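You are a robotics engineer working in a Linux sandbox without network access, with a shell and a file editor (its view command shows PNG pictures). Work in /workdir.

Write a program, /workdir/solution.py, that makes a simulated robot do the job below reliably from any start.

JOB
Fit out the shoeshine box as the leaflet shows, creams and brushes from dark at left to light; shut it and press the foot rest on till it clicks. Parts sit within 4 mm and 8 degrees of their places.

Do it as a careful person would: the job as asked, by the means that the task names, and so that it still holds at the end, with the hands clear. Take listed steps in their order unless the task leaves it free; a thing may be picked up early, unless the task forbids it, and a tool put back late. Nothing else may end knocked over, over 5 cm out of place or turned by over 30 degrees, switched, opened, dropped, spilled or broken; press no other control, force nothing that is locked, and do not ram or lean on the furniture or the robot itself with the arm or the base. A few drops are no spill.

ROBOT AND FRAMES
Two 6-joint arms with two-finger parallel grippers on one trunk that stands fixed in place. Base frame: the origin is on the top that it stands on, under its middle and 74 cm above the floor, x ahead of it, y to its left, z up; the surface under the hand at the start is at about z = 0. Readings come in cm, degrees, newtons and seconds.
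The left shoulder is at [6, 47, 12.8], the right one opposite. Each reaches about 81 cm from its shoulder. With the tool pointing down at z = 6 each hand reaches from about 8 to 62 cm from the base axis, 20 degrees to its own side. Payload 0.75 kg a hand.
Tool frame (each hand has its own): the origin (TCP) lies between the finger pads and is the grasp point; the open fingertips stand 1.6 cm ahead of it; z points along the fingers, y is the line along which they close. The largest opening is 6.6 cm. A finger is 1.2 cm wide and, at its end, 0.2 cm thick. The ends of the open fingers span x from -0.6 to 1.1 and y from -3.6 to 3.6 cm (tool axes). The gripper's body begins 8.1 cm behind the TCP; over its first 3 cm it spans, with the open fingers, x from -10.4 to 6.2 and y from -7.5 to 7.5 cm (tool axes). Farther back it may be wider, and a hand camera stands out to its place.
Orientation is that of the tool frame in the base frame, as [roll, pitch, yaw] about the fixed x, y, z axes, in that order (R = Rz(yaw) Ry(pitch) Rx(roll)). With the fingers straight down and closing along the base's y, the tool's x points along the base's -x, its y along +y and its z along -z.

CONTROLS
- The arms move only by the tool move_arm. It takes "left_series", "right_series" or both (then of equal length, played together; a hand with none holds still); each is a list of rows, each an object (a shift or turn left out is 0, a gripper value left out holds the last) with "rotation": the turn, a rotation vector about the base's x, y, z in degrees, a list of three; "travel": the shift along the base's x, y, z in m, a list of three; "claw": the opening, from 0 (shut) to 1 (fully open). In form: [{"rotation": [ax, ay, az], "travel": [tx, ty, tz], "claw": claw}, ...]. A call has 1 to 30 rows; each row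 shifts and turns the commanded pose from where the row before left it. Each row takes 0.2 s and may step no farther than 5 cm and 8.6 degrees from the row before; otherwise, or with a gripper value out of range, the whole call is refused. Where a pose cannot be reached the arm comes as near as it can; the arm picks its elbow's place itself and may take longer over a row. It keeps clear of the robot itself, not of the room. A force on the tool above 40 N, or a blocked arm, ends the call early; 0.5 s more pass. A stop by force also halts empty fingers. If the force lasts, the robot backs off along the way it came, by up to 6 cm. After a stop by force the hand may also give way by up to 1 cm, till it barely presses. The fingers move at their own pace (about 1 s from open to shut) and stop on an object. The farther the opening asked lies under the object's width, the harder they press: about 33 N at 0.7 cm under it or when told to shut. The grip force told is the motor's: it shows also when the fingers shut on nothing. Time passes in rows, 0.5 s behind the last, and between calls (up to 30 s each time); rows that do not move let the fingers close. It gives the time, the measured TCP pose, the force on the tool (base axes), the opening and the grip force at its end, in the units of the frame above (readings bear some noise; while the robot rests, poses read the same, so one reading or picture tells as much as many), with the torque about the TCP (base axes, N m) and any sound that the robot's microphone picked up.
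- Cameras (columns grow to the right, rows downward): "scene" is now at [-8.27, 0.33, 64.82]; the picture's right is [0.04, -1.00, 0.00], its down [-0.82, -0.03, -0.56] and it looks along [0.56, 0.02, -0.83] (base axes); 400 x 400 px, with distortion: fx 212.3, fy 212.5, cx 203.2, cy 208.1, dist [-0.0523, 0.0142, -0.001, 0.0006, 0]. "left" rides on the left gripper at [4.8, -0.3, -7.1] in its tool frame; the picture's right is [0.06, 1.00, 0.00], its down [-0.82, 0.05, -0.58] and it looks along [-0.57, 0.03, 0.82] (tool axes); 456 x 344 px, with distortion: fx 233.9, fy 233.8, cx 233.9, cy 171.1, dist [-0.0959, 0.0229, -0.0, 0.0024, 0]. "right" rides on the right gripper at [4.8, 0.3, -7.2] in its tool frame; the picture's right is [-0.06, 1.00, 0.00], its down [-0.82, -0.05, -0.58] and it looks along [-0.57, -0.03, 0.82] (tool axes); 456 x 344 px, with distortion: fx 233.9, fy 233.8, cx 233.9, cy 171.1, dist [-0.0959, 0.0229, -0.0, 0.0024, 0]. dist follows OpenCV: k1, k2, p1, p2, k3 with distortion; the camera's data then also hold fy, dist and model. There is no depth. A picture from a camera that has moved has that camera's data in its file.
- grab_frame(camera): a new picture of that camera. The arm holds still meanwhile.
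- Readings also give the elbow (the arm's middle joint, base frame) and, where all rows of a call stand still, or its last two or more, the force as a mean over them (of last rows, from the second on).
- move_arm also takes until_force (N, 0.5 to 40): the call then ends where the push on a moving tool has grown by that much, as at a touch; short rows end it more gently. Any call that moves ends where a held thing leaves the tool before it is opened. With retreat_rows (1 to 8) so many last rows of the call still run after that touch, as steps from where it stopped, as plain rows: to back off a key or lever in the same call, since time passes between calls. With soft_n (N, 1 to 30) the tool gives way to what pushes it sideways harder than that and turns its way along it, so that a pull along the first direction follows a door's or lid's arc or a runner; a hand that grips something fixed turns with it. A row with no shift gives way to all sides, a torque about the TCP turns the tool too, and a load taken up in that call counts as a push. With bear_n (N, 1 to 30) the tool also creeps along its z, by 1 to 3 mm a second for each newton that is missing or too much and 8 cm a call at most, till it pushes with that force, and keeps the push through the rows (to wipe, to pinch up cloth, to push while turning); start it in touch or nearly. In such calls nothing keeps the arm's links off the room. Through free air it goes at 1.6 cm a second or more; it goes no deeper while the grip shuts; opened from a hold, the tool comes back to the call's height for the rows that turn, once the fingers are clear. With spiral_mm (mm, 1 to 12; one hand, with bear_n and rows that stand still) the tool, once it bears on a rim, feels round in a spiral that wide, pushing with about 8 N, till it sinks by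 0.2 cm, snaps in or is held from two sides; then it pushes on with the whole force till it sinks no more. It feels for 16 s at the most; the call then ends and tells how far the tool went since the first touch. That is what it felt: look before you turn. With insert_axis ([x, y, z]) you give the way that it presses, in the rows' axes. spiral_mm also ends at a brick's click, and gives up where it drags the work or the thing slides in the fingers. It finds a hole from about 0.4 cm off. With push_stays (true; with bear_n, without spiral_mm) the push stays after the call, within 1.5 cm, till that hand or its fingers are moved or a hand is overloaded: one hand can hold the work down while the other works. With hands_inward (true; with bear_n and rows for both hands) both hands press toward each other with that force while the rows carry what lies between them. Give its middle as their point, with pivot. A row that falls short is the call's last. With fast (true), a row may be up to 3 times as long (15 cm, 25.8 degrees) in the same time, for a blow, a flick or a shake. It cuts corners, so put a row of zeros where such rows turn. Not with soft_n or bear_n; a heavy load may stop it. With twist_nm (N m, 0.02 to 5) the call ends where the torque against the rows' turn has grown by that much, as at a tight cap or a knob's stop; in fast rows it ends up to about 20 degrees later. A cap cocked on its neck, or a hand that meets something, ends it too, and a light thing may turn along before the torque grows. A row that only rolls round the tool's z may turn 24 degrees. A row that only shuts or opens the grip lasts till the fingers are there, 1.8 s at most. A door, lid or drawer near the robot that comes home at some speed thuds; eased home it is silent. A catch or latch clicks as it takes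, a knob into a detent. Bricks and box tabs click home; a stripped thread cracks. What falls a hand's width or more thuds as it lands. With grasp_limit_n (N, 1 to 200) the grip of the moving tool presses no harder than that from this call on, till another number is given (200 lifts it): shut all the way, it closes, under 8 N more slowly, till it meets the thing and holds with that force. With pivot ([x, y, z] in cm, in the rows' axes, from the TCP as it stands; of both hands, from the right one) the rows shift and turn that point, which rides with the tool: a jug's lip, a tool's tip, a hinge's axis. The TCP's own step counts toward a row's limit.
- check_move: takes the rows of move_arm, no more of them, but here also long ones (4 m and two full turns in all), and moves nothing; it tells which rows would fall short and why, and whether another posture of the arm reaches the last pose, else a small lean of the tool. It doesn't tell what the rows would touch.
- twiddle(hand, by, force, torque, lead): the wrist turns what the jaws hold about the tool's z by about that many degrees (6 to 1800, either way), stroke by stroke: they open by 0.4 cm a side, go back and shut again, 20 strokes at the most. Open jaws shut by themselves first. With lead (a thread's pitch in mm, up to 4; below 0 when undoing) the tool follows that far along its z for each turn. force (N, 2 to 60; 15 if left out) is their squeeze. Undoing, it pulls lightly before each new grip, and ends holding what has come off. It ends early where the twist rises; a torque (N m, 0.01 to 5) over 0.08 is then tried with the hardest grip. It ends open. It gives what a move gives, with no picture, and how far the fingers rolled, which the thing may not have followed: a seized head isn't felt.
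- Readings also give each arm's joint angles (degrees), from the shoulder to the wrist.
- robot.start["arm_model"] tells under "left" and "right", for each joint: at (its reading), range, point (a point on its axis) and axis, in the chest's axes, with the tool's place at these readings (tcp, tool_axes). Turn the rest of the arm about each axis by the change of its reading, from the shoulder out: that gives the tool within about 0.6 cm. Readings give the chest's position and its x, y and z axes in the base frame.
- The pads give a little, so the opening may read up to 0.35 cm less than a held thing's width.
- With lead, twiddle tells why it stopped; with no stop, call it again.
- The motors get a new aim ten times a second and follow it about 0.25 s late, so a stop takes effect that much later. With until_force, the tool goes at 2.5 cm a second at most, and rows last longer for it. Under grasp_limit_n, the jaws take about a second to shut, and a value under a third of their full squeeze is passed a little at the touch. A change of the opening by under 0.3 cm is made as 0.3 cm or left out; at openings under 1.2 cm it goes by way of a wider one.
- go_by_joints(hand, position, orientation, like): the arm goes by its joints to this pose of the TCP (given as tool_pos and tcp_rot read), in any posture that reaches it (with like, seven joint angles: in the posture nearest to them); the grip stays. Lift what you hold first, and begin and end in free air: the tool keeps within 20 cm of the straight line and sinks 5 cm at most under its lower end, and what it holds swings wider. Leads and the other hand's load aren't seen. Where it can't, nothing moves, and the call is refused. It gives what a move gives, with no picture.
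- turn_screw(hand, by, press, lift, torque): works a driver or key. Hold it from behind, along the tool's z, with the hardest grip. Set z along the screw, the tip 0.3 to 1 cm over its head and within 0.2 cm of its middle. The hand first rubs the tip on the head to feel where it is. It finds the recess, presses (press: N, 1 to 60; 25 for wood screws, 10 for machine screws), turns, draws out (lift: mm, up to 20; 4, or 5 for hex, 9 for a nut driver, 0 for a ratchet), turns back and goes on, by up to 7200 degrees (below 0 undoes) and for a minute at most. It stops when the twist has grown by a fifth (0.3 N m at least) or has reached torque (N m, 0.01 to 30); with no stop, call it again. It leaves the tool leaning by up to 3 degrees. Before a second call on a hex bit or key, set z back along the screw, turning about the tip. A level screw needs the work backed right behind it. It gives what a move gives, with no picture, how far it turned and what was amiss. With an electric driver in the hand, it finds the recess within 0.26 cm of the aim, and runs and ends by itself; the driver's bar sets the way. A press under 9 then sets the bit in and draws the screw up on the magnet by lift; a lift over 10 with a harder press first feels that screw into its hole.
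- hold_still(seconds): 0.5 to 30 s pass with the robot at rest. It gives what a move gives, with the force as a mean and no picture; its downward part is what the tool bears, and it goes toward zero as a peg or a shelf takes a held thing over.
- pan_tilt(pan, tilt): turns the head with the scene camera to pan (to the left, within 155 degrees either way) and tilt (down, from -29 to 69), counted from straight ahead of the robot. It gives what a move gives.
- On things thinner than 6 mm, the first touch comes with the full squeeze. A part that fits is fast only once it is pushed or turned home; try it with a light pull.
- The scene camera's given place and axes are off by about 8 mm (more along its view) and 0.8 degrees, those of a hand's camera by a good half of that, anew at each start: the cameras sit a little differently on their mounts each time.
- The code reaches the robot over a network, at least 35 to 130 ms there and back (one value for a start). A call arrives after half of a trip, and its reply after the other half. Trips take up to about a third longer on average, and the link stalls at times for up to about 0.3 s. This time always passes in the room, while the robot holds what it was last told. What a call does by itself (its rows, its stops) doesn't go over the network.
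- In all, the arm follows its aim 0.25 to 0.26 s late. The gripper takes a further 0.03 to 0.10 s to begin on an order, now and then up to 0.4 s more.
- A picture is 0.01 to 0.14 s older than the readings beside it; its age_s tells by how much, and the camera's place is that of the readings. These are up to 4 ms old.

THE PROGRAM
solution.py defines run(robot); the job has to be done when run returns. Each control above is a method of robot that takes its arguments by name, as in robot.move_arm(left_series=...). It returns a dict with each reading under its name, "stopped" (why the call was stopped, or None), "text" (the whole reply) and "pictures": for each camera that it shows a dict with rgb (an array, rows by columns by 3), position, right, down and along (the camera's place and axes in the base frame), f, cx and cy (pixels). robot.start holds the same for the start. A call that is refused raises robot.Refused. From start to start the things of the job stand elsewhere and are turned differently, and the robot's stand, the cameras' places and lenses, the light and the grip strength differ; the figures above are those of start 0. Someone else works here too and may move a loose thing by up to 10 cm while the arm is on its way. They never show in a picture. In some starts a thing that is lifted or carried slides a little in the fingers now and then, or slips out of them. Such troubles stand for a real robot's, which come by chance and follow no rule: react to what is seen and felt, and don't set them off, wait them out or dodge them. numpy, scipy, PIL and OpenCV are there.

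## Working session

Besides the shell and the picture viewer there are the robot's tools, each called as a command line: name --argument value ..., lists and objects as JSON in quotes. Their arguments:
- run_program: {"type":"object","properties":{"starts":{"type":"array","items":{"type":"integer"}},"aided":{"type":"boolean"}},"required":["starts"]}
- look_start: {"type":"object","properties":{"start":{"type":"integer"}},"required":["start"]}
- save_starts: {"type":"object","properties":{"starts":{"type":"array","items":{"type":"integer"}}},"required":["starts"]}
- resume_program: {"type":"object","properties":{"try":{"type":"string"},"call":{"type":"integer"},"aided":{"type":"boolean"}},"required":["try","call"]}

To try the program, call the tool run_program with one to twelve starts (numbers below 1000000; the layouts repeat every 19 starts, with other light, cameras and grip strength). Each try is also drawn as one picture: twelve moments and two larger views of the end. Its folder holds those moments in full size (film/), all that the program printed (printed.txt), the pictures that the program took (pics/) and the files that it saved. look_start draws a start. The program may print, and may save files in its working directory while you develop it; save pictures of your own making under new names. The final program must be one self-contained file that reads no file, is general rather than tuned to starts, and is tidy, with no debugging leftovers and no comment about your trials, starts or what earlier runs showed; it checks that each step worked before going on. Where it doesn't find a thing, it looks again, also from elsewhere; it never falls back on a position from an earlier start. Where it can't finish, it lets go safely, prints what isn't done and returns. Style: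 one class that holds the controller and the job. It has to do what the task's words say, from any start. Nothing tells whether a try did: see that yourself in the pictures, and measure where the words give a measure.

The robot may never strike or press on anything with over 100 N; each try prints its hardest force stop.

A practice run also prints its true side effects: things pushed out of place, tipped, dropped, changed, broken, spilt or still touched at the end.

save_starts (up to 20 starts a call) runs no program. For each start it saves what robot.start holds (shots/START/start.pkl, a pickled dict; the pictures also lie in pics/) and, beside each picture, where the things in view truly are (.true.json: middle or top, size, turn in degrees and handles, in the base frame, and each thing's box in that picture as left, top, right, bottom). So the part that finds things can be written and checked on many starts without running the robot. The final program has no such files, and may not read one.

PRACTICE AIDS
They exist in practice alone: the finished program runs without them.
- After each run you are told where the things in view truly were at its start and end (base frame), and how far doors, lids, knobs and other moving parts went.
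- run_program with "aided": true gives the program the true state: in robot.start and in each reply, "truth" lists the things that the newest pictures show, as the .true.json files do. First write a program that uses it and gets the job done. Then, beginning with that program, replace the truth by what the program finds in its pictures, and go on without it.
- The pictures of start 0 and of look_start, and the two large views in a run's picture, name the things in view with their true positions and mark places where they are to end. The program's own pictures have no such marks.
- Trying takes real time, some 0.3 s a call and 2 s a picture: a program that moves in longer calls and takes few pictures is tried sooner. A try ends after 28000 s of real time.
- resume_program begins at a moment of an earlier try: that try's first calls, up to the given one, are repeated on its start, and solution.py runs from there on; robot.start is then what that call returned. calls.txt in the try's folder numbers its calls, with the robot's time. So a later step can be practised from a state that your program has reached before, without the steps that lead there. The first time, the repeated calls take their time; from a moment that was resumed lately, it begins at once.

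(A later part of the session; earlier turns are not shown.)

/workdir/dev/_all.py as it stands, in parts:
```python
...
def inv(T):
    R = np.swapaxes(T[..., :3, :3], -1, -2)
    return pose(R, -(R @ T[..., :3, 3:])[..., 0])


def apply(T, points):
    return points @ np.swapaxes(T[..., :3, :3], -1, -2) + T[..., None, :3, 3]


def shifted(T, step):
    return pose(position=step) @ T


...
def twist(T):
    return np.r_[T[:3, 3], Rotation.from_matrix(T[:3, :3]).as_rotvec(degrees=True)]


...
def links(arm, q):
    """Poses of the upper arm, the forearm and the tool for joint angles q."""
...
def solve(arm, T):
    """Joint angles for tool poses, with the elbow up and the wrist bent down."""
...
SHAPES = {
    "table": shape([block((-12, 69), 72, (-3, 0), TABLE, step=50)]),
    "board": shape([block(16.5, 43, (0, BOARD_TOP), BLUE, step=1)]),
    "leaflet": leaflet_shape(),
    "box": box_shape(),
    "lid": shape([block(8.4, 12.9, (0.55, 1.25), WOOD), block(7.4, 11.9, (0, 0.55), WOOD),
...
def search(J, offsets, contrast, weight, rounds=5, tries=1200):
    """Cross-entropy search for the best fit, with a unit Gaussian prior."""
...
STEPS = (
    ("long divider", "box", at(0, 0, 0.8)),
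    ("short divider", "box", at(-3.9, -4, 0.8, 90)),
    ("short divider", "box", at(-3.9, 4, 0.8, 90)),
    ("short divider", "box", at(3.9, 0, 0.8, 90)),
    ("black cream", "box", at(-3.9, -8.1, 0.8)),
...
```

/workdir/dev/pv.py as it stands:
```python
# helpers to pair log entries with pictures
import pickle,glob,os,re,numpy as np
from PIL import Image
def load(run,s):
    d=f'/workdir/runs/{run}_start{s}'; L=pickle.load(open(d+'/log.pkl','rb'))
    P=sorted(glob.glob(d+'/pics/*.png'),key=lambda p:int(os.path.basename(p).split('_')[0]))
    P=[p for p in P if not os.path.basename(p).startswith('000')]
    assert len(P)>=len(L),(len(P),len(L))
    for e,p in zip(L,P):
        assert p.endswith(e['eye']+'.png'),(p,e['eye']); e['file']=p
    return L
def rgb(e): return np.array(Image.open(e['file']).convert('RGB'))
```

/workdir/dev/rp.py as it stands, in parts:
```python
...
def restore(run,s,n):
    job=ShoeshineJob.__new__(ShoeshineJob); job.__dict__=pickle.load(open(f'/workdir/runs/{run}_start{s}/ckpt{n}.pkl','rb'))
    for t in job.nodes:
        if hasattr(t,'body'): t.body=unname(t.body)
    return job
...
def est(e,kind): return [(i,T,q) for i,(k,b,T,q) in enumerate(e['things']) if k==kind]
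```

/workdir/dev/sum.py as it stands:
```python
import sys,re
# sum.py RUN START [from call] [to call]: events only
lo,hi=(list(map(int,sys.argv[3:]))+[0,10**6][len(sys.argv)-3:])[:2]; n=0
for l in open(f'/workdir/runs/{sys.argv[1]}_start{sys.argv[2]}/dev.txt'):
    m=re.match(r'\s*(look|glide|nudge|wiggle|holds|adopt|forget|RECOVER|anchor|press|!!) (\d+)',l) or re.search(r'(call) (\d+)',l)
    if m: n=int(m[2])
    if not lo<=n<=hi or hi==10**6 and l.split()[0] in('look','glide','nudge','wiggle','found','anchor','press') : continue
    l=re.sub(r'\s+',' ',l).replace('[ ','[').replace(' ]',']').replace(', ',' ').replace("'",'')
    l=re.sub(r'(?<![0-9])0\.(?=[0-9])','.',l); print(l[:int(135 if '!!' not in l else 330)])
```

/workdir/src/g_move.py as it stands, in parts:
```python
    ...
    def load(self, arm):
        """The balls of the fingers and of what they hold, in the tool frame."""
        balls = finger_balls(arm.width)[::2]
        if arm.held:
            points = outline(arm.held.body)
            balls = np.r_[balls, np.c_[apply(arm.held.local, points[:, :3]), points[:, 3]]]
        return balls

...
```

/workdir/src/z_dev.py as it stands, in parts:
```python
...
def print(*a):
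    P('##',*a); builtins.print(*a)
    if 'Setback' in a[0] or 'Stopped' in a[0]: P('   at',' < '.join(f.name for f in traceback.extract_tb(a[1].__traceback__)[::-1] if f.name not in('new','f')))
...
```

```bash
cd /workdir && cat dev/rp.py | head -60; cat src/e_plan.py; cat runs/023_start51/dev.txt | tail -20
```

```text
exec(open('/workdir/dev/lib.py').read())
from pv import load,rgb
ALL={**SHAPES,**{'+'+k:v for k,v in STANDS.items()}}
def unname(n): return STANDS[n[1:]] if n[0]=='+' else shape(SHAPES[n[1:]].solids+STANDS[n[1:]].solids) if n[0]=='*' else SHAPES[n]
def restore(run,s,n):
    job=ShoeshineJob.__new__(ShoeshineJob); job.__dict__=pickle.load(open(f'/workdir/runs/{run}_start{s}/ckpt{n}.pkl','rb'))
    for t in job.nodes:
        if hasattr(t,'body'): t.body=unname(t.body)
    return job
def moves(run,s): return pickle.load(open(f'/workdir/runs/{run}_start{s}/moves.pkl','rb'))
def entry(run,s,n,_c={}):
    if (run,s) not in _c: _c[run,s]=load(run,s)
    return min(_c[run,s],key=lambda e:abs(e['n']-n))
def entry_cam(e): return camera({**e['pic'],'rgb':rgb(e)})
def entry_items(e,without=()):
    W=inv(e['C']); items=[(unname(b),T) for i,(k,b,T,f) in enumerate(e['things']) if i not in without]
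    for n,(q,w,P,F,U,*_) in zip(HANDS,e['arms']):
        g=.06 if n==e['eye'] else .25
        b=[(fingers_shape(round(w,1),g),P),(link_shape(PALM,3*g),P),(link_shape(FOREARM,6*g),F),(link_shape(UPPER_ARM,6*g),U)]
        items+=b[:1] if n==e['eye'] else b
    return [(b,W@T) for b,T in items]
def overlay(e,kinds,box=None,sc=2,gamma=1.0):
    cam=entry_cam(e); pts=[]
    for i,(k,b,T,q) in enumerate(e['things']):
        if k in kinds: pts.append((trace(cam,unname(b),inv(e['C'])@T,entry_items(e,[i])).pixel,(0,255,0)))
    im=(255*(rgb(e)/255.)**gamma).astype(np.uint8)
    return crop(im,*(box or (0,0,im.shape[1],im.shape[0])),sc,0,pts)
NAMES={'black brush':'black shine brush','cream brush':'cream shine brush','black cream':'black shoe cream','brown cream':'brown shoe cream','white cream':'white shoe cream','long divider':'long divider','lid':'shoeshine lid','foot rest':'foot rest','shoe horn':'shoe horn','dauber':'round dauber','short divider':'short divider'}
def true_boxes(L):
    """true box pose per entry (carried on from the last sight)"""
    B=at(47,-.5,.9); out=[]
    for e in L:
        T={t['name']:t for t in e['truth'] or []}
        if 'shoeshine box' in T: t=T['shoeshine box']; B=at(*t['centre'][:2],.9,t['yaw']-90)@at(0,-.3)
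        elif 'long divider' in T and abs(T['long divider']['centre'][2]-3.7)<.05: t=T['long divider']; B=at(*t['centre'][:2],.9,t['yaw']-90)
        out.append(B)
    return out
def est(e,kind): return [(i,T,q) for i,(k,b,T,q) in enumerate(e['things']) if k==kind]


# ---------------------------------------------------------------- planning

def handling(turns, pinches, gate=0.0, entries=((0, 0),), drops=(0.1,), tilts=(0,)):
    """How a kind of part is handled.

    turns: in how many ways, about its z, it looks the same.
    pinches: the places where it can be held.
    gate: the height over its seat at which it enters a groove or hole.
    entries: ways to pass the box's rim with room to spare, as a shift away from the wall and a turn.
    drops, tilts: the heights and the tilts about y at which it may be let go; it lands toward its tilt."""
    releases = [(pose(turn(1, tilt), (-0.02 * tilt, 0, drop + 2 * np.radians(abs(tilt)))),
                 drop * (0.3 if gate else 1) + 0.04 * abs(tilt))
                for drop in drops for tilt in tilts]
    return SimpleNamespace(turns=pose(turn(2, np.arange(turns) * 360 / turns)), pinches=pinches,
                           gate=gate, entries=entries, releases=releases)


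def pinch(axis, width, ys, zs, cost=0.0, xs=(0,), depth=0.0):
    """Points where the fingers close along a part's axis, their tips reaching this much deeper than usual."""
    return SimpleNamespace(axis=axis, width=width, points=spots(xs, ys, zs), cost=cost, depth=depth)


FALLEN = 3.0  # the cost of a pinch that is meant for a part that has fallen over
JAR = handling(24, [pinch(0, 4.7, [0], [4.3], 0.1), pinch(0, 4.64, [0], [2.4]), pinch(0, 4.64, [0], [0.9], FALLEN)],
               drops=(0.1, 0.5))
BRUSH = handling(2, [pinch(0, 4, (-3.6, -2.4, -1.2, 0, 1.2, 2.4, 3.6), [2.7]),
                     pinch(2, 3.4, (-3, 0, 3), [1.7], FALLEN)],
                 drops=(0.1, 0.5, 0.9), tilts=(0, -3, 3, -6, 6, -9, 9))
HANDLING = {
    "long divider": handling(1, [pinch(0, 0.6, (-10.5, -9, -7.5, -6.5, 6.5, 7.5, 9, 10.5), (2, 2.8)),
                                 pinch(2, 4, (-10, -6.5, -2, 2, 6.5, 10), [2], FALLEN)],
                             gate=4.1, entries=((0, -15), (0, 15)), drops=(0.1, 1.5)),
    "short divider": handling(2, [pinch(0, 0.6, (-2.6, -1.3, 0, 1.3, 2.6), (2, 2.8)),
                                  pinch(2, 4, (-2, 0, 2), [2], FALLEN, (-0.55, 0.55))],
                              gate=4.1, entries=((0.7, 0),), drops=(0.1, 1.5)),
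    "black cream": JAR, "brown cream": JAR, "white cream": JAR,
    "black brush": BRUSH, "cream brush": BRUSH,
    "lid": handling(2, [pinch(0, 4, (-1, 0, 1), [2.8])], gate=0.55, drops=(0,)),
    "foot rest": handling(1, [pinch(0, 4, (-2.6, -1.8), [1.1]), pinch(0, 5.1, [2.3], [1.85], 1.2, depth=1),
                              pinch(0, 5.1, [2.3], [1.85], 1.4, depth=0.4), pinch(2, 2.1, (0, 2), [1.05], FALLEN)],
                          gate=1.05, drops=(0.3,)),
    "dauber": handling(24, [pinch(0, 2.5, [0], [6.9]), pinch(0, 1.2, [0], [4], 0.5)], gate=2.2, drops=(0, 0.7)),
    "shoe horn": handling(2, [pinch(1, 0.4, [0], (3.5, 5, 6.5, 8, 9.2)), pinch(0, 3, (-0.65, 0.65), [2], FALLEN)],
                          gate=3.2, drops=(0, 1.2)),
}
# The leaflet's steps: the part, what it sits on, and its place there.
STEPS = (
    ("long divider", "box", at(0, 0, 0.8)),
    ("short divider", "box", at(-3.9, -4, 0.8, 90)),
    ("short divider", "box", at(-3.9, 4, 0.8, 90)),
    ("short divider", "box", at(3.9, 0, 0.8, 90)),
    ("black cream", "box", at(-3.9, -8.1, 0.8)),
    ("brown cream", "box", at(-3.9, 0, 0.8)),
    ("white cream", "box", at(-3.9, 8.1, 0.8)),
    ("black brush", "box", at(3.9, -6.15, 0.8)),
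    ("cream brush", "box", at(3.9, 6.15, 0.8)),
    ("lid", "box", at(0, 0, 6.85)),
    ("foot rest", "lid", at(0, 0, 4.45)),
    ("dauber", "box", at(-3.2, 14.9, 0.8)),
    ("dauber", "box", at(3.2, 14.9, 0.8)),
    ("shoe horn", "box", at(0, -14.85, 0.8)),
)
LID_STEP = [kind for kind, _, _ in STEPS].index("lid")
LARGE = ("board", "leaflet", "box", "lid")
WANTED = Counter(["board", "leaflet", "box"] + [kind for kind, _, _ in STEPS])

LOWEST = np.array([-170, -60, 27, -168, 12, -168])
HIGHEST = np.array([170, 67, 150, 168, 108, 168])
EASY = np.array([10, 6, 14, 15, 15, 15])  # a joint this far inside its range costs nothing
LEVERS = np.array([1, 1, 0.8, 0.35, 0.35, 0.25])  # cm that the hand moves for a degree
ARM_ROOM, PALM_ROOM = (1.0, 3.0), (0.7, 2.2)  # the least room, and ample room
STANDOFF = 6.0
HANDOVER_COST = 2.5
# How the hand may differ from a true grasp, and at what cost.
SKEWS = ([(at(yaw=angle), 0.2 * abs(angle)) for angle in (0, -5, 5, -10, 10, -15, 15)]
         + [(pose(turn(axis, angle), 0.4 * Z), 4.0) for axis in (0, 1) for angle in (-8, 8)])


def strain(room, least, ample):
    """Nothing with ample room, 1 with the least that is allowed, infinite below that."""
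    return np.where(room < least, np.inf, (np.maximum(ample - room, 0) / (ample - least)) ** 2)


def posture_cost(q):
    return strain(np.minimum(q - LOWEST, HIGHEST - q), 0, EASY).sum(-1)


def in_range(q, start):
    """Whether joint angles keep to their ranges, or at least get no worse than at the start."""
    return ((q > np.minimum(LOWEST - 5, start - 1)) & (q < np.maximum(HIGHEST + 3, start + 1))).all(-1)


def arm_clearance(obstacles, upper, fore):
    return np.minimum(clearance(obstacles, upper, UPPER_BALLS, ARM_ROOM[1]),
                      clearance(obstacles, fore, FORE_BALLS, ARM_ROOM[1]))


def reach_cost(arm, stations, width, obstacles, finger_room):
    """The cost of the worst of some tool poses, for many such sets (the first index is the station's)."""
    q = solve(arm, np.array(stations))
    leaps = np.abs(np.diff(q, axis=0)).max((0, 2), initial=0) > 45
    costs = posture_cost(q) + np.where(leaps, np.inf, 0)
    width = np.broadcast_to(width, q.shape[1])
    for angles, cost in zip(q, costs):
        left = np.isfinite(costs).all(0)
        cost[left] += strain(arm_clearance(obstacles, *links(arm, angles[left])[:2]), *ARM_ROOM)
        for room in (PALM_ROOM, finger_room):
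            left = np.isfinite(costs).all(0)
            balls = PALM_BALLS if room is PALM_ROOM else finger_balls(width[left])
            cost[left] += strain(clearance(obstacles, links(arm, angles[left])[2], balls, room[1]), *room)
    return costs.max(0)


@lru_cache(maxsize=None)
def grasps(kind):
    """Tool poses in the part's frame that hold it, with their widths and costs."""
    poses, widths, costs, body = [], [], [], SHAPES[kind]
    for hold in HANDLING[kind].pinches:
        facing = np.roll(np.eye(3), hold.axis - 1, 0) @ turn(1, np.arange(0, 360, 10))
        for point in hold.points:
            for flip in (0, 180):
                poses += list(pose(facing @ turn(2, flip), point) @ at(*(hold.depth * Z - PINCH)))
                widths += [hold.width] * len(facing)
                costs += [hold.cost + 0.08 * norm(point - body.centre)] * len(facing)
    poses, widths, costs, itself = np.array(poses), np.array(widths), np.array(costs), [(body, at())]
    keep = ((clearance(itself, poses, finger_balls(widths + 0.7), 1) > 0.25)
            & (clearance(itself, poses, PALM_BALLS, 2) > 1))
    return SimpleNamespace(poses=poses[keep], widths=widths[keep], costs=costs[keep])


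@lru_cache(maxsize=None)
def all_grasps(kind):
    """The same for each of the turns in which the part looks alike."""
    table, turns = grasps(kind), HANDLING[kind].turns
    return SimpleNamespace(poses=(turns[:, None] @ table.poses).reshape(-1, 4, 4),
                           widths=np.tile(table.widths, len(turns)), costs=np.tile(table.costs, len(turns)))


def varied(poses, costs, count, gap=2.5):
    """The indices of some cheap tool poses that differ from each other."""
    return spaced(apply(poses, np.array([PINCH, PINCH, PINCH, (2, 0, -6)])).reshape(-1, 12), costs, count, gap)


def backed(T, length):
    return T @ at(z=-length)


def picking_cost(arm, tools, widths, obstacles, rise):
    """For each tool pose, the least cost of picking there, and the pose, a little askew if need be."""
    best, where = np.full(len(tools), np.inf), tools.copy()
    pinches = apply(tools, PINCH[None])[:, 0]
    for skew, extra in SKEWS:
        k = np.nonzero(best > extra)[0]
        T = shifted(skew @ shifted(tools[k], -pinches[k]), pinches[k])
        stations = [T, backed(T, STANDOFF / 2), backed(T, STANDOFF), shifted(T, rise * Z)]
        cost = extra + reach_cost(arm, stations, widths[k] + 0.6, obstacles, (0.15, 0.9))
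        better = cost < best[k]
        best[k[better]], where[k[better]] = cost[better], T[better]
    return best, where


def placing_cost(arm, kind, seat, rise, grips, widths, obstacles):
    """For each grip, the least cost of putting the part on its seat, and the pose to let go in."""
    turns = HANDLING[kind].turns
    best, where = np.full(len(grips), np.inf), np.zeros((len(grips), 4, 4))
    for release, extra in HANDLING[kind].releases:
        tools = ((release @ turns)[:, None] @ grips).reshape(-1, 4, 4)
        stations = [seat @ shifted(tools, height * Z) for height in np.array([0, 0.4, 1]) * (rise - release[2, 3])]
        cost = extra + reach_cost(arm, stations, np.tile(widths + 0.4, len(turns)), obstacles, (0.05, 0.6))
        cost = cost.reshape(len(turns), -1) + (0.3 * np.arange(2)[:, None] if len(turns) == 2 else 0)
        better = cost.min(0) < best
        best[better], where[better] = cost.min(0)[better], (release @ turns)[cost.argmin(0)][better]
    return best, where


def sharing_cost(grip, width, others, widths):
    """The cost of a second hand taking hold beside a first that then draws back."""
    first = [(body, backed(grip, back)) for back in (0, STANDOFF)
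             for body in (fingers_shape(round(width + 1, 1)), link_shape(PALM))]
    cost = np.zeros(len(others))
    for back in (0, STANDOFF):
        left = np.isfinite(cost)
        cost[left] += strain(clearance(first, backed(others[left], back), PALM_BALLS, 3.5), 1.5, 3.5)
        left = np.isfinite(cost)
        fingers = finger_balls(widths[left] + 1.2)
        cost[left] += strain(clearance(first, backed(others[left], back), fingers, 1.5), 0.5, 1.5)
    return cost


@lru_cache(maxsize=None)
def sharing_row(kind, k):
    """For each grasp of a kind, the cost of sharing the part with grasp k."""
    table, every = grasps(kind), all_grasps(kind)
    costs = sharing_cost(table.poses[k], table.widths[k], every.poses, every.widths)
    return costs.reshape(-1, len(table.poses)).min(0)


def relay_cost(kind, onward):
    """For each grasp, the cost of handing over to another hand whose grasps cost this much."""
    table = grasps(kind)
    rows = [onward[k] + sharing_row(kind, k) for k in varied(table.poses, onward, 12, 4)]
    return HANDOVER_COST + table.costs + np.min(rows + [np.full(len(onward), np.inf)], 0)


@lru_cache(maxsize=1)
def attitudes():
    return Rotation.random(1500, random_state=0).as_matrix()


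def meeting(giver, grip, taker, other, places, obstacles):
    """The least cost of a hand-over at one of some places, and the part's pose there."""
    parts = pose(attitudes()[:, None], places).reshape(-1, 4, 4) @ at(*-(grip[:3, 3] + other[:3, 3]) / 2)
    sides = [(arm, np.array([parts @ G, backed(parts @ G, STANDOFF)])) for arm, G in ((giver, grip), (taker, other))]
    ease = 0.02 * parts[:, 2, 3] + 0.002 * angle_between(parts[:, :3, 2], Z)
    few = np.argsort(ease + sum(posture_cost(solve(arm, tools)).sum(0) for arm, tools in sides))[:150]
    cost = ease[few] + sum(reach_cost(arm, tools[:, few], WIDEST, obstacles, (3, 5)) for arm, tools in sides)
    return cost.min(), parts[few[cost.argmin()]]


def viewpoints(mount, target, distances, tilts):
    """Tool poses from which the hand's camera has a point in the free part of its picture."""
    toward = turn(2, np.arange(0, 360, 20))[:, None] @ turn(1, 180 - np.array(tilts))
    eyes = pose(toward, target).reshape(-1, 1, 4, 4) @ pose(position=-np.outer(distances, Z))
    return eyes.reshape(-1, 1, 4, 4) @ pose(turn(2, np.arange(0, 360, 20)) @ turn(0, -15)) @ inv(mount)


def resample(points, lengths, shares):
    along = np.r_[0, np.cumsum(lengths + 1e-9)]
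    return np.stack([np.interp(shares * along[-1], along, column) for column in points.T], -1)


def best_route(arm, routes, load, obstacles):
    """Of some routes through joint space with the same ends, the roomiest short one."""
    lengths = norm(np.diff(routes, axis=1) * LEVERS)
    count = int(lengths.sum(1).max() / 2.5) + 8
    q = np.array([resample(route, steps, np.linspace(0, 1, count)) for route, steps in zip(routes, lengths)])
    upper, fore, tool = links(arm, q)
    cost = 0.02 * lengths.sum(1) + np.where(in_range(q, q[0, 0]).all(1), 0, np.inf)
    for room, least, ample in ((arm_clearance(obstacles, upper, fore), 1.2, ARM_ROOM[1]),
                               (clearance(obstacles, tool, PALM_BALLS, 4), 1.5, 4),
                               (clearance(obstacles, tool, load, 4), 1.5, 4)):
        least = min(least, room[0, [0, -1]].min() - 0.2)
        cost += strain(room, least, ample).mean(1) * lengths.sum(1) * 0.5
    return routes[cost.argmin()] if np.isfinite(cost.min()) else None
  look 580 right box 0.66 | q 0.90 [  0.27  -0.2   -0.06  -0.01  -0.33 179.01] bad: []
   RESULT [-0.01 -0.02  0.  ] [0.09 0.09 0.1 ] ([51.1, 5.5, 3.4], 89.0, 0) ([51.1, 5.5, 3.4], 89.0, 0) box [46.78 -0.96 -0.79]
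Traceback (most recent call last):
  File "solution.py", line 2409, in run
    if EXP: exec(open(EXP).read(),{**globals(),'job':job,'s':job}); raise KeyboardInterrupt
            ~~~~^^^^^^^^^^^^^^^^^^^^^^^^^^^^^^^^^^^^^^^^^^^^^^^^^^
  File "<string>", line 18, in <module>
  File "<string>", line 7, in drag
  File "solution.py", line 2127, in point_at
    self.draw_back(arm)
    ~~~~~~~~~~~~~~^^^^^
  File "solution.py", line 1747, in draw_back
    self.drive(arm, best[1], 1.0)
    ~~~~~~~~~~^^^^^^^^^^^^^^^^^^^
  File "solution.py", line 2332, in new
    r=old(self,*a,**k)
  File "solution.py", line 1626, in drive
    raise RuntimeError(f"the {arm.name} arm is held back")
RuntimeError: the right arm is held back
END 581 1026.1 1
```

```bash
cd /workdir && cat > dev/t20.py <<'EOF'
exec(open('/workdir/dev/rp.py').read())
import glob
s=restore('021',51,549)
arm=s.arms[1]; rng=np.random.default_rng(1)
T0=links(arm,np.array((43,50,49,20,56,-56),float))[2]; T0[2,3]=10.5
for i in range(4):
    T=shifted(T0,np.r_[rng.normal(size=2)*.3,0]); q=solve(arm,shifted(T,np.array([-1,rng.normal()*2,6]))); rng.normal(size=2); rng.normal(size=2); print(q)
EOF
python3 dev/t20.py; cat runs/024_start51/printed.txt | head -20; grep -c . runs/023_start51/calls.txt; tail -12 runs/023_start51/calls.txt; grep -n '!!' runs/023_start51/dev.txt
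```

```text
[ 44.29  51.58  25.26  16.34  76.69 -47.15]
[ 44.09  50.89  26.59  16.47  76.14 -47.53]
[ 44.    47.77  32.53  16.73  73.45 -48.46]
[ 45.49  58.83  11.23  15.46  82.9  -44.14]
 ~~~~^^^^^^^^^^^^^^^^^^^^^^^^^^^^^^^^^^^^^^^^^^^^^^^^^^
  File "<string>", line 8, in <module>
  File "solution.py", line 2332, in new
    r=old(self,*a,**k)
  File "solution.py", line 1626, in drive
    raise RuntimeError(f"the {arm.name} arm is held back")
RuntimeError: the right arm is held back

581
570 1013.0 s grab_frame
571 1014.3 s move_arm
572 1015.6 s move_arm
573 1016.8 s move_arm
574 1018.0 s move_arm
575 1019.0 s move_arm
576 1019.8 s move_arm
577 1020.5 s move_arm
578 1022.7 s move_arm
579 1023.9 s move_arm
580 1023.9 s grab_frame
581 1026.1 s move_arm
```

```bash
cd /workdir && cat > dev/t21.py <<'EOF'
import glob,re
for f in sorted(glob.glob('/workdir/runs/01[9]_*/dev.txt')+glob.glob('/workdir/runs/02[01]_*/dev.txt')):
    L=open(f).read().split('\n'); step=None
    for i,l in enumerate(L):
        if l.startswith('STEP'): step=l
        if l.startswith(' plan'):
            qs=[];res=None
            for m in L[i+1:i+30]:
                if m.startswith('  look') and 'scene' not in m:
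                    q=re.search(r'\| q (\S+)',m); qs.append(q and q.group(1))
                if m.startswith(' holds') or m.startswith('##'): res=m; break
            if any(q in('0.00','None') for q in qs[:2]): print(f.split('/')[-2],step[:28],qs,res and res[:110])
EOF
python3 dev/t21.py; python3 dev/sum.py 021 52 505 560 | cut -c1-220
```

```text
019_start18 STEP 1 short divider call 83 ['None', 'None']  holds 102 right width 0.48 miss [-0.04 -0.06  0.01 -0.14  0.02  0.3 ]
019_start18 STEP 13 shoe horn call 648 c ['None', 'None']  holds 674 right width 0.3 miss [ 0.08 -0.06 -0.03  0.72 -0.14 -0.04]
019_start19 STEP 1 short divider call 79 ['None', 'None']  holds 98 right width 0.47 miss [-0.03 -0.03 -0.1  -0.06  0.03  0.24]
019_start19 STEP 13 shoe horn call 1010  ['None', 'None']  holds 1034 right width 0.3 miss [ 0.02 -0.03 -0.03 -0.1  -0.21  0.1 ]
019_start32 STEP 1 short divider call 93 ['0.68', 'None']  holds 114 right width 0.48 miss [ 0.03  0.04 -0.02 -0.25 -0.01  0.17]
019_start32 STEP 13 shoe horn call 772 c ['0.88', 'None']  holds 795 right width 0.3 miss [-0.11  0.07  0.01 -0.48 -0.25  0.05]
019_start40 STEP 13 shoe horn call 592 c ['None', 'None']  holds 616 right width 0.3 miss [-0.07 -0.   -0.06 -0.03 -0.26  0.09]
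019_start41 STEP 13 shoe horn call 782 c ['None', '0.92']  holds 807 right width 0.27 miss [ 0.05  0.12 -0.04  0.18 -0.31 -0.15]
019_start42 STEP 1 short divider call 76 ['None', '0.78']  holds 99 right width 0.47 miss [-0.2   0.02 -0.04  0.06 -0.33  0.01]
019_start43 STEP 13 shoe horn call 690 c ['None', 'None']  holds 713 right width 0.29 miss [-0.06 -0.03 -0.04  0.05  0.05  0.17]
020_start45 STEP 1 short divider call 14 ['None', 'None']  holds 166 right width 0.48 miss [-0.    0.08 -0.02  0.07 -0.08  0.17]
020_start47 STEP 8 cream brush call 717  ['0.71', '0.00'] ## Setback: not where it was: cream brush
021_start48 STEP 1 short divider call 74 ['0.75', 'None']  holds 94 right width 0.49 miss [ 0.07 -0.06  0.02  0.07  0.21 -0.02]
021_start48 STEP 13 shoe horn call 626 c ['None', 'None']  holds 647 right width 0.29 miss [ 0.01 -0.05 -0.08  0.1  -0.04 -0.09]
021_start49 STEP 13 shoe horn call 615 c ['None', 'None']  holds 638 right width 0.29 miss [-0.09 -0.07 -0.09 -0.08  0.19  0.36]
021_start50 STEP 13 shoe horn call 626 c ['None', 'None']  holds 650 right width 0.27 miss [-0.09  0.08  0.02 -0.24  0.01 -0.47]
021_start51 STEP 1 short divider call 66 ['None', 'None']  holds 86 right width 0.47 miss [ 0.14 -0.02  0.01  0.   -0.09  0.29]
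021_start51 STEP 13 shoe horn call 705 c ['None', 'None']  holds 729 right width 0.29 miss [ 0.07 -0.01 -0.07 -0.22  0.15 -0.26]
021_start52 STEP 1 short divider call 82 ['None', 'None']  holds 104 right width 0.48 miss [-0.05 -0.02 -0.06  0.09 -0.1   0.33]
021_start52 STEP 5 brown cream call 363  ['0.00'] ## Setback: not where it was: brown cream
021_start52 STEP 13 shoe horn call 741 c ['0.76', 'None']  holds 762 right width 0.29 miss [ 0.01 -0.08 -0.08  0.03  0.32  0.21]
021_start54 STEP 1 short divider call 78 ['None', 'None']  holds 98 right width 0.47 miss [-0.02 -0.05 -0.01  0.25  0.08  0.42]
021_start54 STEP 13 shoe horn call 618 c ['0.84', 'None']  holds 642 right width 0.29 miss [-0.01 -0.11 -0.08 -0.09  0.14  0.02]
021_start55 STEP 1 short divider call 77 ['None', 'None']  holds 96 right width 0.48 miss [-0.04 -0.12  0.01  0.15 -0.05  0.06]
021_start55 STEP 10 foot rest call 537 c ['0.00', '0.00']  holds 547 left width 5.1 miss [ 0.13 -0.01 -0.1   0.31  0.94 -0.65]
021_start55 STEP 13 shoe horn call 697 c ['None', 'None']  holds 726 right width 0.29 miss [-0.07  0.03 -0.03  0.11 -0.18 -0.24]
 look 505 right box .62 | q .72 [.23 .01 2.37 -9.93 .18 179.7] bad: [] 
 look 506 left box .46 | q .82 [.2 .09 2.35 -9.73 .22 179.64] bad: [] 
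 glide 507 [.25 .01 1.09 10.28 -.57 -179.67] F [.5 -.6 .5] 3.9 
 look 510 right box .63 | q .63 [.06 .19 0. .07 .05 -179.29] bad: [] 
 look 511 left box .55 | q .90 [.03 .19 0. .11 .11 -179.15] bad: [] 
 sits True .65 [.03 .19 0. .11 .11 -179.15] 
 look 515 right box .64 | None None bad: [] 
 look 519 left box .62 | None None bad: [] 
STEP 4 black cream call 519 clock 969.2 cpu 89 
 look 522 right box .58 | q .58 [-.13 .5 -.51 -2.26 -.37 -104.44] bad: [] 
 look 524 right box .66 | q .00 [-.13 .48 -.51 -2.26 -.36 -104.45] bad: [black cream short divider] 
 sits False 2.29 [-.13 .48 -.51 -2.26 -.36 -104.45] 
## Setback: the black cream does not sit right 
 at see_home < do_step < work 
RECOVER 524 
 look 526 scene box .72 | None None bad: [] 
STEP 4 black cream call 526 clock 991.9 cpu 92 
 plan right 1.95 p[43.1 -7.8 6.6] z[-.14 .1 -.98] cam[.7 -.7 -.2] [43. 43. 55. 10. 84. -94.] 
 look 530 scene box .71 | None None bad: [] 
 look 531 right box .51 | q .63 [-.08 .25 -.18 -.31 .26 -103.73] bad: [] 
 look 533 right box .60 | q .73 [-.11 .23 -.16 -.35 .51 -103.16] bad: [] 
 shut 537 right 4.54 
 holds 537 right width 4.54 miss [-0. .05 .12 -.61 0. -.01] 
 look 539 right box .45 | q .74 [-.07 -.03 9.08 -.24 -.51 -102.97] bad: [] 
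 put right [0. 0. .1 -0. -0. -105.] p[43. -8.4 7.1] z[-.13 .14 -.98] cam[.7 -.7 -.2] [42. 40. 60. 11. 80. -95.] 
 look 542 left box .57 | q .73 [-.08 .16 8.66 -.53 .96 -105.04] bad: [] 
 look 543 right box .45 | q .74 [-.17 .25 8.68 -.49 .95 -105.] bad: [short divider] 
 glide 544 [.15 .01 8.17 -.23 .13 -105.27] F [6.8 5.2 -.4] 4.54 
 glide 545 [-.04 -.05 4.03 -.09 .03 -105.12] F [5.7 5.2 -.1] 4.54 
 look 546 left box .60 | q .73 [-.07 -.02 4.04 .06 .29 -105.08] bad: [] 
 look 547 right box .46 | q .79 [-.16 .07 4.04 .04 .44 -105.06] bad: [] 
 glide 548 [.04 .13 1.85 .74 -.12 -104.9] F [1.0 .7 -.7] 4.54 
 look 549 left box .60 | q .73 [.04 .13 1.87 .77 -.01 -104.92] bad: [] 
 look 550 right box .53 | q .72 [-.07 .2 1.87 .79 .2 -104.88] bad: [] 
 glide 551 [-.1 .09 .27 .02 .13 -104.77] F [.6 .4 1.0] 4.54 
 glide 552 [-.21 -.02 .9 -.66 .13 -104.82] F [-.9 -.2 -3.5] 4.54 
 glide 553 [.04 .07 .49 .18 -.08 -105.] F [3.0 2.2 .5] 4.54 
 look 556 left box .57 | q .63 [.09 .03 -0. .03 .05 -104.99] bad: [] 
 look 557 right box .51 | q .57 [.06 .13 0. -.01 .1 -104.71] bad: [short divider] 
 sits True .46 [.06 .13 0. -.01 .1 -104.71] 
STEP 9 lid call 557 clock 1034.5 cpu 96 
 plan right .00 p[49.9 -29.9 4.4] z[.5 .01 -.87] cam[.9 0. .5] [27. 16. 111. -28. 28. -132.] 
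```

```bash
cd /workdir && cat > dev/t22.py <<'EOF'
exec(open('/workdir/dev/rp.py').read())
L=load('021',52)
for e in L:
    if 330<e['n']<535:
        B=est(e,'box')[0][1]
        for i,T,q in est(e,'black cream'):
            t=[x for x in e['truth'] or [] if x['name']=='black shoe cream']
            if e['n']<365 or e['n']>500: print(e['n'],e['eye'],twist(inv(B@STEPS[4][2])@T),q and round(q,2),apply(T,SHAPES['black cream'].centre)[0],t and t[0]['centre'])
EOF
python3 dev/t22.py; cat dev/v1.py | head -30
```

```text
332 right [-1.36 -0.26 11.77  4.73 -9.39  6.36] 0.71 [41.32 -9.13 15.98] [41.3, -9.0, 16.1]
334 right [-1.35 -0.29 11.77  4.7  -9.32  6.25] 0.86 [41.34 -9.15 15.98] [41.3, -9.1, 16.1]
339 left [-1.43 -0.41 11.51  4.7  -9.35  6.67] 0.73 [41.26 -9.28 15.72] [41.3, -9.1, 15.8]
345 left [  -0.04   -0.11    8.85    0.25   -0.55 -105.1 ] 0.77 [43.04 -8.72 13.1 ] [43.0, -8.6, 13.1]
346 right [  -0.07   -0.01    8.8     0.65   -0.42 -105.15] 0.84 [42.99 -8.64 13.06] [43.0, -8.6, 13.1]
348 left [  -0.09   -0.06    4.1    -0.38    0.14 -104.91] 0.79 [43.03 -8.69  8.35] [43.0, -8.6, 8.3]
349 right [  -0.11   -0.02    4.08   -0.32    0.28 -105.05] 0.78 [43.01 -8.67  8.33] [43.0, -8.6, 8.3]
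351 left [   0.07   -0.1     1.83    0.01   -0.06 -104.93] 0.73 [43.17 -8.75  6.08] [43.2, -8.7, 6.1]
352 right [   0.05   -0.07    1.79    0.1     0.04 -105.  ] 0.65 [43.15 -8.72  6.04] [43.2, -8.7, 6.0]
362 left [   0.15    0.06    0.01   -0.03    0.02 -104.86] 0.62 [43.26 -8.59  4.26] [43.1, -8.5, 4.3]
363 right [   0.06    0.09   -0.     -0.03   -0.   -104.9 ] 0.55 [43.16 -8.56  4.25] [43.1, -8.5, 4.3]
502 right [  -0.02    0.02   -0.51   -2.22   -0.19 -104.63] None [43.15 -8.5   3.72] [43.1, -8.5, 4.3]
503 left [  -0.02    0.02   -0.51   -2.22   -0.19 -104.63] None [43.15 -8.5   3.72] [43.1, -8.5, 4.3]
505 right [  -0.02    0.02   -0.51   -2.22   -0.19 -104.63] None [43.15 -8.5   3.72] [43.1, -8.5, 4.3]
506 left [  -0.02    0.02   -0.51   -2.22   -0.19 -104.63] None [43.15 -8.5   3.72] [43.1, -8.5, 4.3]
510 right [  -0.02    0.02   -0.51   -2.22   -0.19 -104.63] None [43.15 -8.5   3.72] [43.1, -8.5, 4.3]
511 left [  -0.02    0.01   -0.51   -2.2    -0.22 -104.6 ] 0.77 [43.15 -8.5   3.72] [43.1, -8.5, 4.3]
515 right [   0.02    0.15   -0.51   -2.38   -0.25 -104.49] 0.48 [43.2  -8.36  3.72] [43.1, -8.5, 4.3]
519 left [   0.      0.19   -0.53   -2.35   -0.3  -104.46] 0.52 [43.18 -8.32  3.7 ] [43.1, -8.5, 4.3]
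522 right [  -0.13    0.5    -0.51   -2.26   -0.37 -104.44] 0.58 [43.06 -8.02  3.72] [43.1, -8.5, 4.3]
524 right [  -0.13    0.48   -0.51   -2.26   -0.36 -104.45] 0.0 [43.06 -8.03  3.72] [43.1, -8.5, 4.3]
526 scene [  -0.11    0.51   -0.48   -2.28   -0.39 -104.46] None [43.13 -8.    3.75] [43.1, -8.5, 4.3]
530 scene [  -0.07    0.56   -0.42   -2.33   -0.42 -104.46] None [43.19 -7.95  3.81] [43.1, -8.5, 4.3]
531 right [  -0.08    0.25   -0.18   -0.31    0.26 -103.73] 0.63 [43.07 -8.37  4.05] [43.1, -8.5, 4.3]
533 right [  -0.11    0.23   -0.16   -0.35    0.51 -103.16] 0.73 [43.06 -8.39  4.07] [43.1, -8.5, 4.3]
# v1.py "RUN START N kind[,kind]" ...  -> pics/m.png (overlay at end of look)
from rp import *
ims=[]
for a in sys.argv[1:]:
    r,s,n,k=a.split(' ',3); e=entry(r,int(s),int(n)); ims.append(cv2.resize(np.asarray(overlay(e,k.split(','),sc=2)),(684,516),interpolation=cv2.INTER_AREA))
mont(ims,2,'../pics/m.png',sys.argv[1:])
```

```bash
cd /workdir && sed -i 's/if e\[.n.\]<365 or e\[.n.\]>500:/if 360<e["n"]<503:/' dev/t22.py && python3 dev/t22.py; python3 dev/sum.py 021 52 363 420 | cut -c1-200 | head -50
```

```text
362 left [   0.15    0.06    0.01   -0.03    0.02 -104.86] 0.62 [43.26 -8.59  4.26] [43.1, -8.5, 4.3]
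363 right [   0.06    0.09   -0.     -0.03   -0.   -104.9 ] 0.55 [43.16 -8.56  4.25] [43.1, -8.5, 4.3]
366 scene [   0.06    0.09   -0.     -0.03   -0.   -104.89] 0.63 [43.16 -8.56  4.25] [43.1, -8.5, 4.3]
367 left [   0.06    0.09    0.     -0.03   -0.01 -104.9 ] None [43.16 -8.56  4.25] [43.1, -8.5, 4.3]
369 scene [   0.06    0.09   -0.02   -0.03   -0.01 -104.89] 0.65 [43.2  -8.57  4.23] [43.1, -8.5, 4.3]
371 left [   0.06    0.09   -0.02   -0.03   -0.01 -104.89] None [43.2  -8.57  4.23] [43.1, -8.5, 4.3]
374 left [   0.03    0.1    -0.05    0.02   -0.1  -104.86] None [43.17 -8.59  4.2 ] [43.1, -8.5, 4.3]
377 left [   0.02    0.1    -0.05    0.03   -0.09 -104.86] None [43.18 -8.55  4.2 ] [43.1, -8.5, 4.3]
380 scene [   0.02    0.09   -0.06    0.03   -0.1  -104.85] 0.64 [43.18 -8.55  4.19] [43.1, -8.5, 4.3]
381 left [   0.02    0.09   -0.05    0.03   -0.1  -104.85] None [43.17 -8.56  4.2 ] [43.1, -8.5, 4.3]
383 left [   0.02    0.09   -0.06    0.03   -0.09 -104.85] None [43.18 -8.56  4.2 ] [43.1, -8.5, 4.3]
387 left [   0.02    0.09   -0.05    0.02   -0.09 -104.85] None [43.17 -8.56  4.2 ] [43.1, -8.5, 4.3]
392 right [   0.05    0.13   -0.44   -0.62   -0.02 -104.84] 0.78 [43.21 -8.53  3.81] [43.1, -8.5, 4.3]
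393 left [   0.07    0.09   -0.38   -0.47   -0.38 -104.76] 0.63 [43.2  -8.53  3.86] [43.1, -8.5, 4.3]
396 right [   0.07    0.08   -0.44   -0.63   -0.47 -104.77] 0.8 [43.21 -8.55  3.81] [43.1, -8.5, 4.3]
397 left [   0.08    0.07   -0.45   -0.58   -0.46 -104.7 ] 0.69 [43.2  -8.52  3.79] [43.1, -8.5, 4.3]
399 right [   0.08    0.07   -0.48   -0.67   -0.54 -104.71] 0.79 [43.21 -8.53  3.76] [43.1, -8.5, 4.3]
400 left [   0.08    0.06   -0.48   -0.67   -0.54 -104.71] None [43.2  -8.52  3.76] [43.1, -8.5, 4.3]
406 right [   0.08    0.07   -0.49   -0.77   -0.59 -104.71] 0.77 [43.2  -8.51  3.76] [43.1, -8.5, 4.3]
407 left [   0.07    0.08   -0.49   -0.76   -0.28 -104.58] 0.45 [43.19 -8.5   3.75] [43.1, -8.5, 4.3]
412 scene [   0.07    0.08   -0.49   -0.77   -0.28 -104.58] None [43.19 -8.5   3.75] [43.1, -8.5, 4.3]
413 left [   0.07    0.08   -0.5    -0.75   -0.26 -104.57] None [43.19 -8.47  3.74] [43.1, -8.5, 4.3]
415 left [   0.07    0.08   -0.5    -0.74   -0.26 -104.56] None [43.19 -8.47  3.74] [43.1, -8.5, 4.3]
420 left [   0.07    0.08   -0.5    -0.74   -0.25 -104.55] None [43.19 -8.46  3.74] [43.1, -8.5, 4.3]
424 right [   0.07    0.08   -0.5    -0.74   -0.25 -104.55] None [43.19 -8.46  3.74] [43.1, -8.5, 4.3]
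425 left [   0.07    0.08   -0.5    -0.76   -0.25 -104.55] None [43.18 -8.45  3.74] [43.1, -8.5, 4.3]
427 right [   0.07    0.08   -0.5    -0.77   -0.24 -104.55] None [43.18 -8.45  3.74] [43.1, -8.5, 4.3]
428 left [   0.07    0.08   -0.5    -0.78   -0.24 -104.55] None [43.18 -8.45  3.74] [43.1, -8.5, 4.3]
430 right [   0.07    0.08   -0.5    -0.78   -0.24 -104.55] None [43.18 -8.45  3.74] [43.1, -8.5, 4.3]
431 left [   0.07    0.08   -0.5    -0.78   -0.24 -104.55] None [43.18 -8.45  3.74] [43.1, -8.5, 4.3]
439 right [   0.07    0.08   -0.5    -0.79   -0.24 -104.55] None [43.18 -8.45  3.74] [43.1, -8.5, 4.3]
440 left [   0.07    0.08   -0.5    -0.8    -0.24 -104.55] None [43.18 -8.44  3.74] [43.1, -8.5, 4.3]
445 scene [   0.07    0.08   -0.5    -0.8    -0.25 -104.54] None [43.18 -8.45  3.74] [43.1, -8.5, 4.3]
446 left [   0.07    0.08   -0.5    -0.8    -0.24 -104.54] None [43.19 -8.45  3.74] [43.1, -8.5, 4.3]
448 left [   0.07    0.08   -0.5    -0.8    -0.24 -104.54] None [43.19 -8.45  3.74] [43.1, -8.5, 4.3]
452 left [   0.07    0.08   -0.5    -0.8    -0.24 -104.54] None [43.19 -8.45  3.74] [43.1, -8.5, 4.3]
454 left [   0.07    0.08   -0.5    -0.8    -0.24 -104.54] None [43.2  -8.46  3.73] [43.1, -8.5, 4.3]
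457 right [   0.07    0.08   -0.5    -0.8    -0.24 -104.54] None [43.2  -8.46  3.73] [43.1, -8.5, 4.3]
459 right [   0.07    0.08   -0.5    -0.81   -0.23 -104.54] None [43.2  -8.46  3.73] [43.1, -8.5, 4.3]
464 left [   0.07    0.08   -0.5    -0.8    -0.24 -104.54] None [43.2  -8.46  3.73] [43.1, -8.5, 4.3]
469 left [   0.07    0.08   -0.5    -0.8    -0.24 -104.54] 0.0 [43.19 -8.47  3.73] [43.1, -8.5, 4.3]
470 right [   0.05    0.06   -0.52   -1.2    -0.26 -104.48] 0.36 [43.19 -8.47  3.72] [43.1, -8.5, 4.3]
473 left [   0.05    0.06   -0.52   -1.2    -0.27 -104.48] 0.0 [43.19 -8.47  3.72] [43.1, -8.5, 4.3]
474 right [   0.02    0.03   -0.51   -1.77   -0.3  -104.57] 0.53 [43.17 -8.48  3.72] [43.1, -8.5, 4.3]
476 left [   0.01    0.03   -0.51   -1.79   -0.29 -104.57] 0.0 [43.17 -8.48  3.72] [43.1, -8.5, 4.3]
477 right [   0.02    0.     -0.51   -1.92   -0.63 -104.52] 0.39 [43.17 -8.5   3.72] [43.1, -8.5, 4.3]
481 left [   0.02    0.     -0.51   -1.92   -0.63 -104.52] 0.0 [43.17 -8.5   3.72] [43.1, -8.5, 4.3]
482 right [  -0.02    0.02   -0.51   -2.19   -0.18 -104.63] 0.38 [43.15 -8.49  3.72] [43.1, -8.5, 4.3]
486 scene [  -0.02    0.02   -0.51   -2.19   -0.18 -104.63] None [43.15 -8.49  3.72] [43.1, -8.5, 4.3]
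487 left [  -0.02    0.02   -0.51   -2.19   -0.19 -104.63] None [43.15 -8.5   3.72] [43.1, -8.5, 4.3]
489 left [  -0.02    0.02   -0.51   -2.2    -0.19 -104.63] None [43.15 -8.5   3.72] [43.1, -8.5, 4.3]
493 left [  -0.02    0.02   -0.51   -2.19   -0.19 -104.63] None [43.15 -8.5   3.72] [43.1, -8.5, 4.3]
498 right [  -0.02    0.02   -0.51   -2.22   -0.2  -104.63] None [43.15 -8.51  3.72] [43.1, -8.5, 4.3]
499 left [  -0.02    0.02   -0.51   -2.22   -0.19 -104.63] None [43.15 -8.5   3.72] [43.1, -8.5, 4.3]
502 right [  -0.02    0.02   -0.51   -2.22   -0.19 -104.63] None [43.15 -8.5   3.72] [43.1, -8.5, 4.3]
 look 363 right box .59 | q .55 [.06 .09 -0. -.03 -0. -104.9] bad: [] 
 sits True .37 [.06 .09 -0. -.03 -0. -104.9] 
STEP 5 brown cream call 363 clock 672.7 cpu 61 
 plan left .60 p[48.9 39. 6.3] z[-.17 -.62 -.77] cam[.2 .7 -.6] [5. 30. 88. -37. 81. 124.] 
 look 366 scene box .72 | None None bad: [brown cream] 
 adopt 367 left brown cream [43.4 35.2 .9 0. 0. -6.] q.79 g1.9 sh.94 sc97 
 look 367 left box .61 | q .00 [43.43 35.2 .91 0. 0. -5.95] bad: [brown cream] 
## Setback: not where it was: brown cream 
 at check_scene < take_hold < pick_up < do_step < work 
RECOVER 367 
 forget 368 brown cream [43.4 35.2 .9 0. 0. -6.] 
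 look 369 scene box .72 | None None bad: [] 
 look 371 left box None | None None bad: [] 
 hint [43.6 35.4 3.5] 
 look 374 left box .61 | None None bad: [] 
 hint [43.6 35.3 3.5] 
 look 377 left box .64 | None None bad: [] 
 adopt 377 left brown cream [43.6 35.3 .9 0. 0. -124.4] together sc181 c[43.6 35.3 3.5] tilt 0 TRUE [([43.7 35.2 3.5] 0)] 
STEP 5 brown cream call 377 clock 716.8 cpu 71 
 plan left .72 p[43.4 34.9 6.3] z[.21 .61 -.77] cam[-.3 -.7 -.6] [-36. 21. 104. 40. 74. -125.] 
 look 380 scene box .72 | None None bad: [] 
 look 381 left box None | q .73 [43.58 35.36 .88 .02 .01 -124.51] bad: [] 
 look 383 left box None | q .68 [43.58 35.34 .88 .02 .03 -123.87] bad: [] 
 shut 385 left 4.61 
 holds 385 left width 4.61 miss [0. .03 -.1 .07 .14 .18] 
 look 387 left box None | q .85 [43.48 35.49 4.04 .37 .92 -122.76] bad: [] 
 put left [0. 0. .1 0. 0. 45.] p[43.3 -.3 6.9] z[-.32 -.55 -.77] cam[.4 .7 -.6] [-40. 51. 48. -40. 77. 88.] 
 look 392 right box .59 | q .86 [.53 .31 8.77 -.94 -.68 44.44] bad: [] 
 look 393 left box .53 | q .78 [.5 .42 8.74 -.93 -.24 44.61] bad: [] 
 glide 394 [.14 -.15 8.15 -.31 -.33 45.14] F [1.3 -.4 -.3] 4.58 
 glide 395 [-.24 .19 3.24 1.54 .6 45.2] F [6.6 -5.5 -.4] 4.58 
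 look 396 right box .59 | q .73 [-.25 .19 3.21 1.4 .74 45.02] bad: [] 
 look 397 left box .43 | q .82 [-.29 .24 3.24 1.38 .8 45.05] bad: [] 
 glide 398 [-.13 -.03 1.25 .34 .22 44.99] F [3.7 -3.2 -2.0] 4.58 
 look 399 right box .59 | q .63 [-.12 -.01 1.24 .37 .12 44.95] bad: [] 
 look 400 left box .47 | q .73 [-.11 .09 1.27 .44 .18 45.01] bad: [] 
 glide 401 [-.03 -.27 .58 -.72 -.09 44.77] F [1.1 -1.6 -.6] 4.58 
 glide 402 [-.01 0. 1.31 -.21 .03 44.59] F [.9 -.7 -3.8] 4.58 
 glide 403 [.16 .02 .41 -.41 -.36 44.91] F [.7 -.7 -.7] 4.58 
 look 406 right box .57 | q .66 [.16 .14 0. -.03 -.02 45.28] bad: [] 
 look 407 left box .54 | q .75 [.14 .12 .01 -.04 -.03 45.29] bad: [] 
 sits True .63 [.14 .12 .01 -.04 -.03 45.29] 
STEP 6 white cream call 407 clock 772.5 cpu 74 
 plan left .91 p[49.1 22.8 6.3] z[0. 0. -1.] cam[-.7 -.7 -0.] [-29. 32. 76. 0. 73. -73.] 
 look 412 scene box .72 | None None bad: [] 
 look 413 left box .69 | q .63 [48.89 22.55 .92 .1 -.02 -46.01] bad: [] 
 look 415 left box .64 | q .64 [48.89 22.56 .93 .25 -.01 -46.03] bad: [] 
 shut 418 left 4.61 
 holds 418 left width 4.61 miss [.09 .02 -.1 .24 -.02 .67] 
 look 420 left box .65 | q .75 [48.77 22.68 3.54 1.01 .49 -45.46] bad: [] 
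```

```bash
cd /workdir && ls pics start0/pics runs/005_start0/pics | head -120
```

```text
pics:
f1.png
l1.png
l2.png
m.png
m1.png
m2.png
sc12.png

runs/005_start0/pics:
000_left.json
000_left.png
000_right.json
000_right.png
000_scene.json
000_scene.png
005_right.json
005_right.png
007_right.json
007_right.png
010_right.json
010_right.png
012_right.json
012_right.png
014_right.json
014_right.png
016_right.json
016_right.png
024_left.json
024_left.png
026_left.json
026_left.png
028_left.json
028_left.png
031_left.json
031_left.png
033_left.json
033_left.png
035_left.json
035_left.png

start0/pics:
000_left.json
000_left.png
000_right.json
000_right.png
000_scene.json
000_scene.png
```

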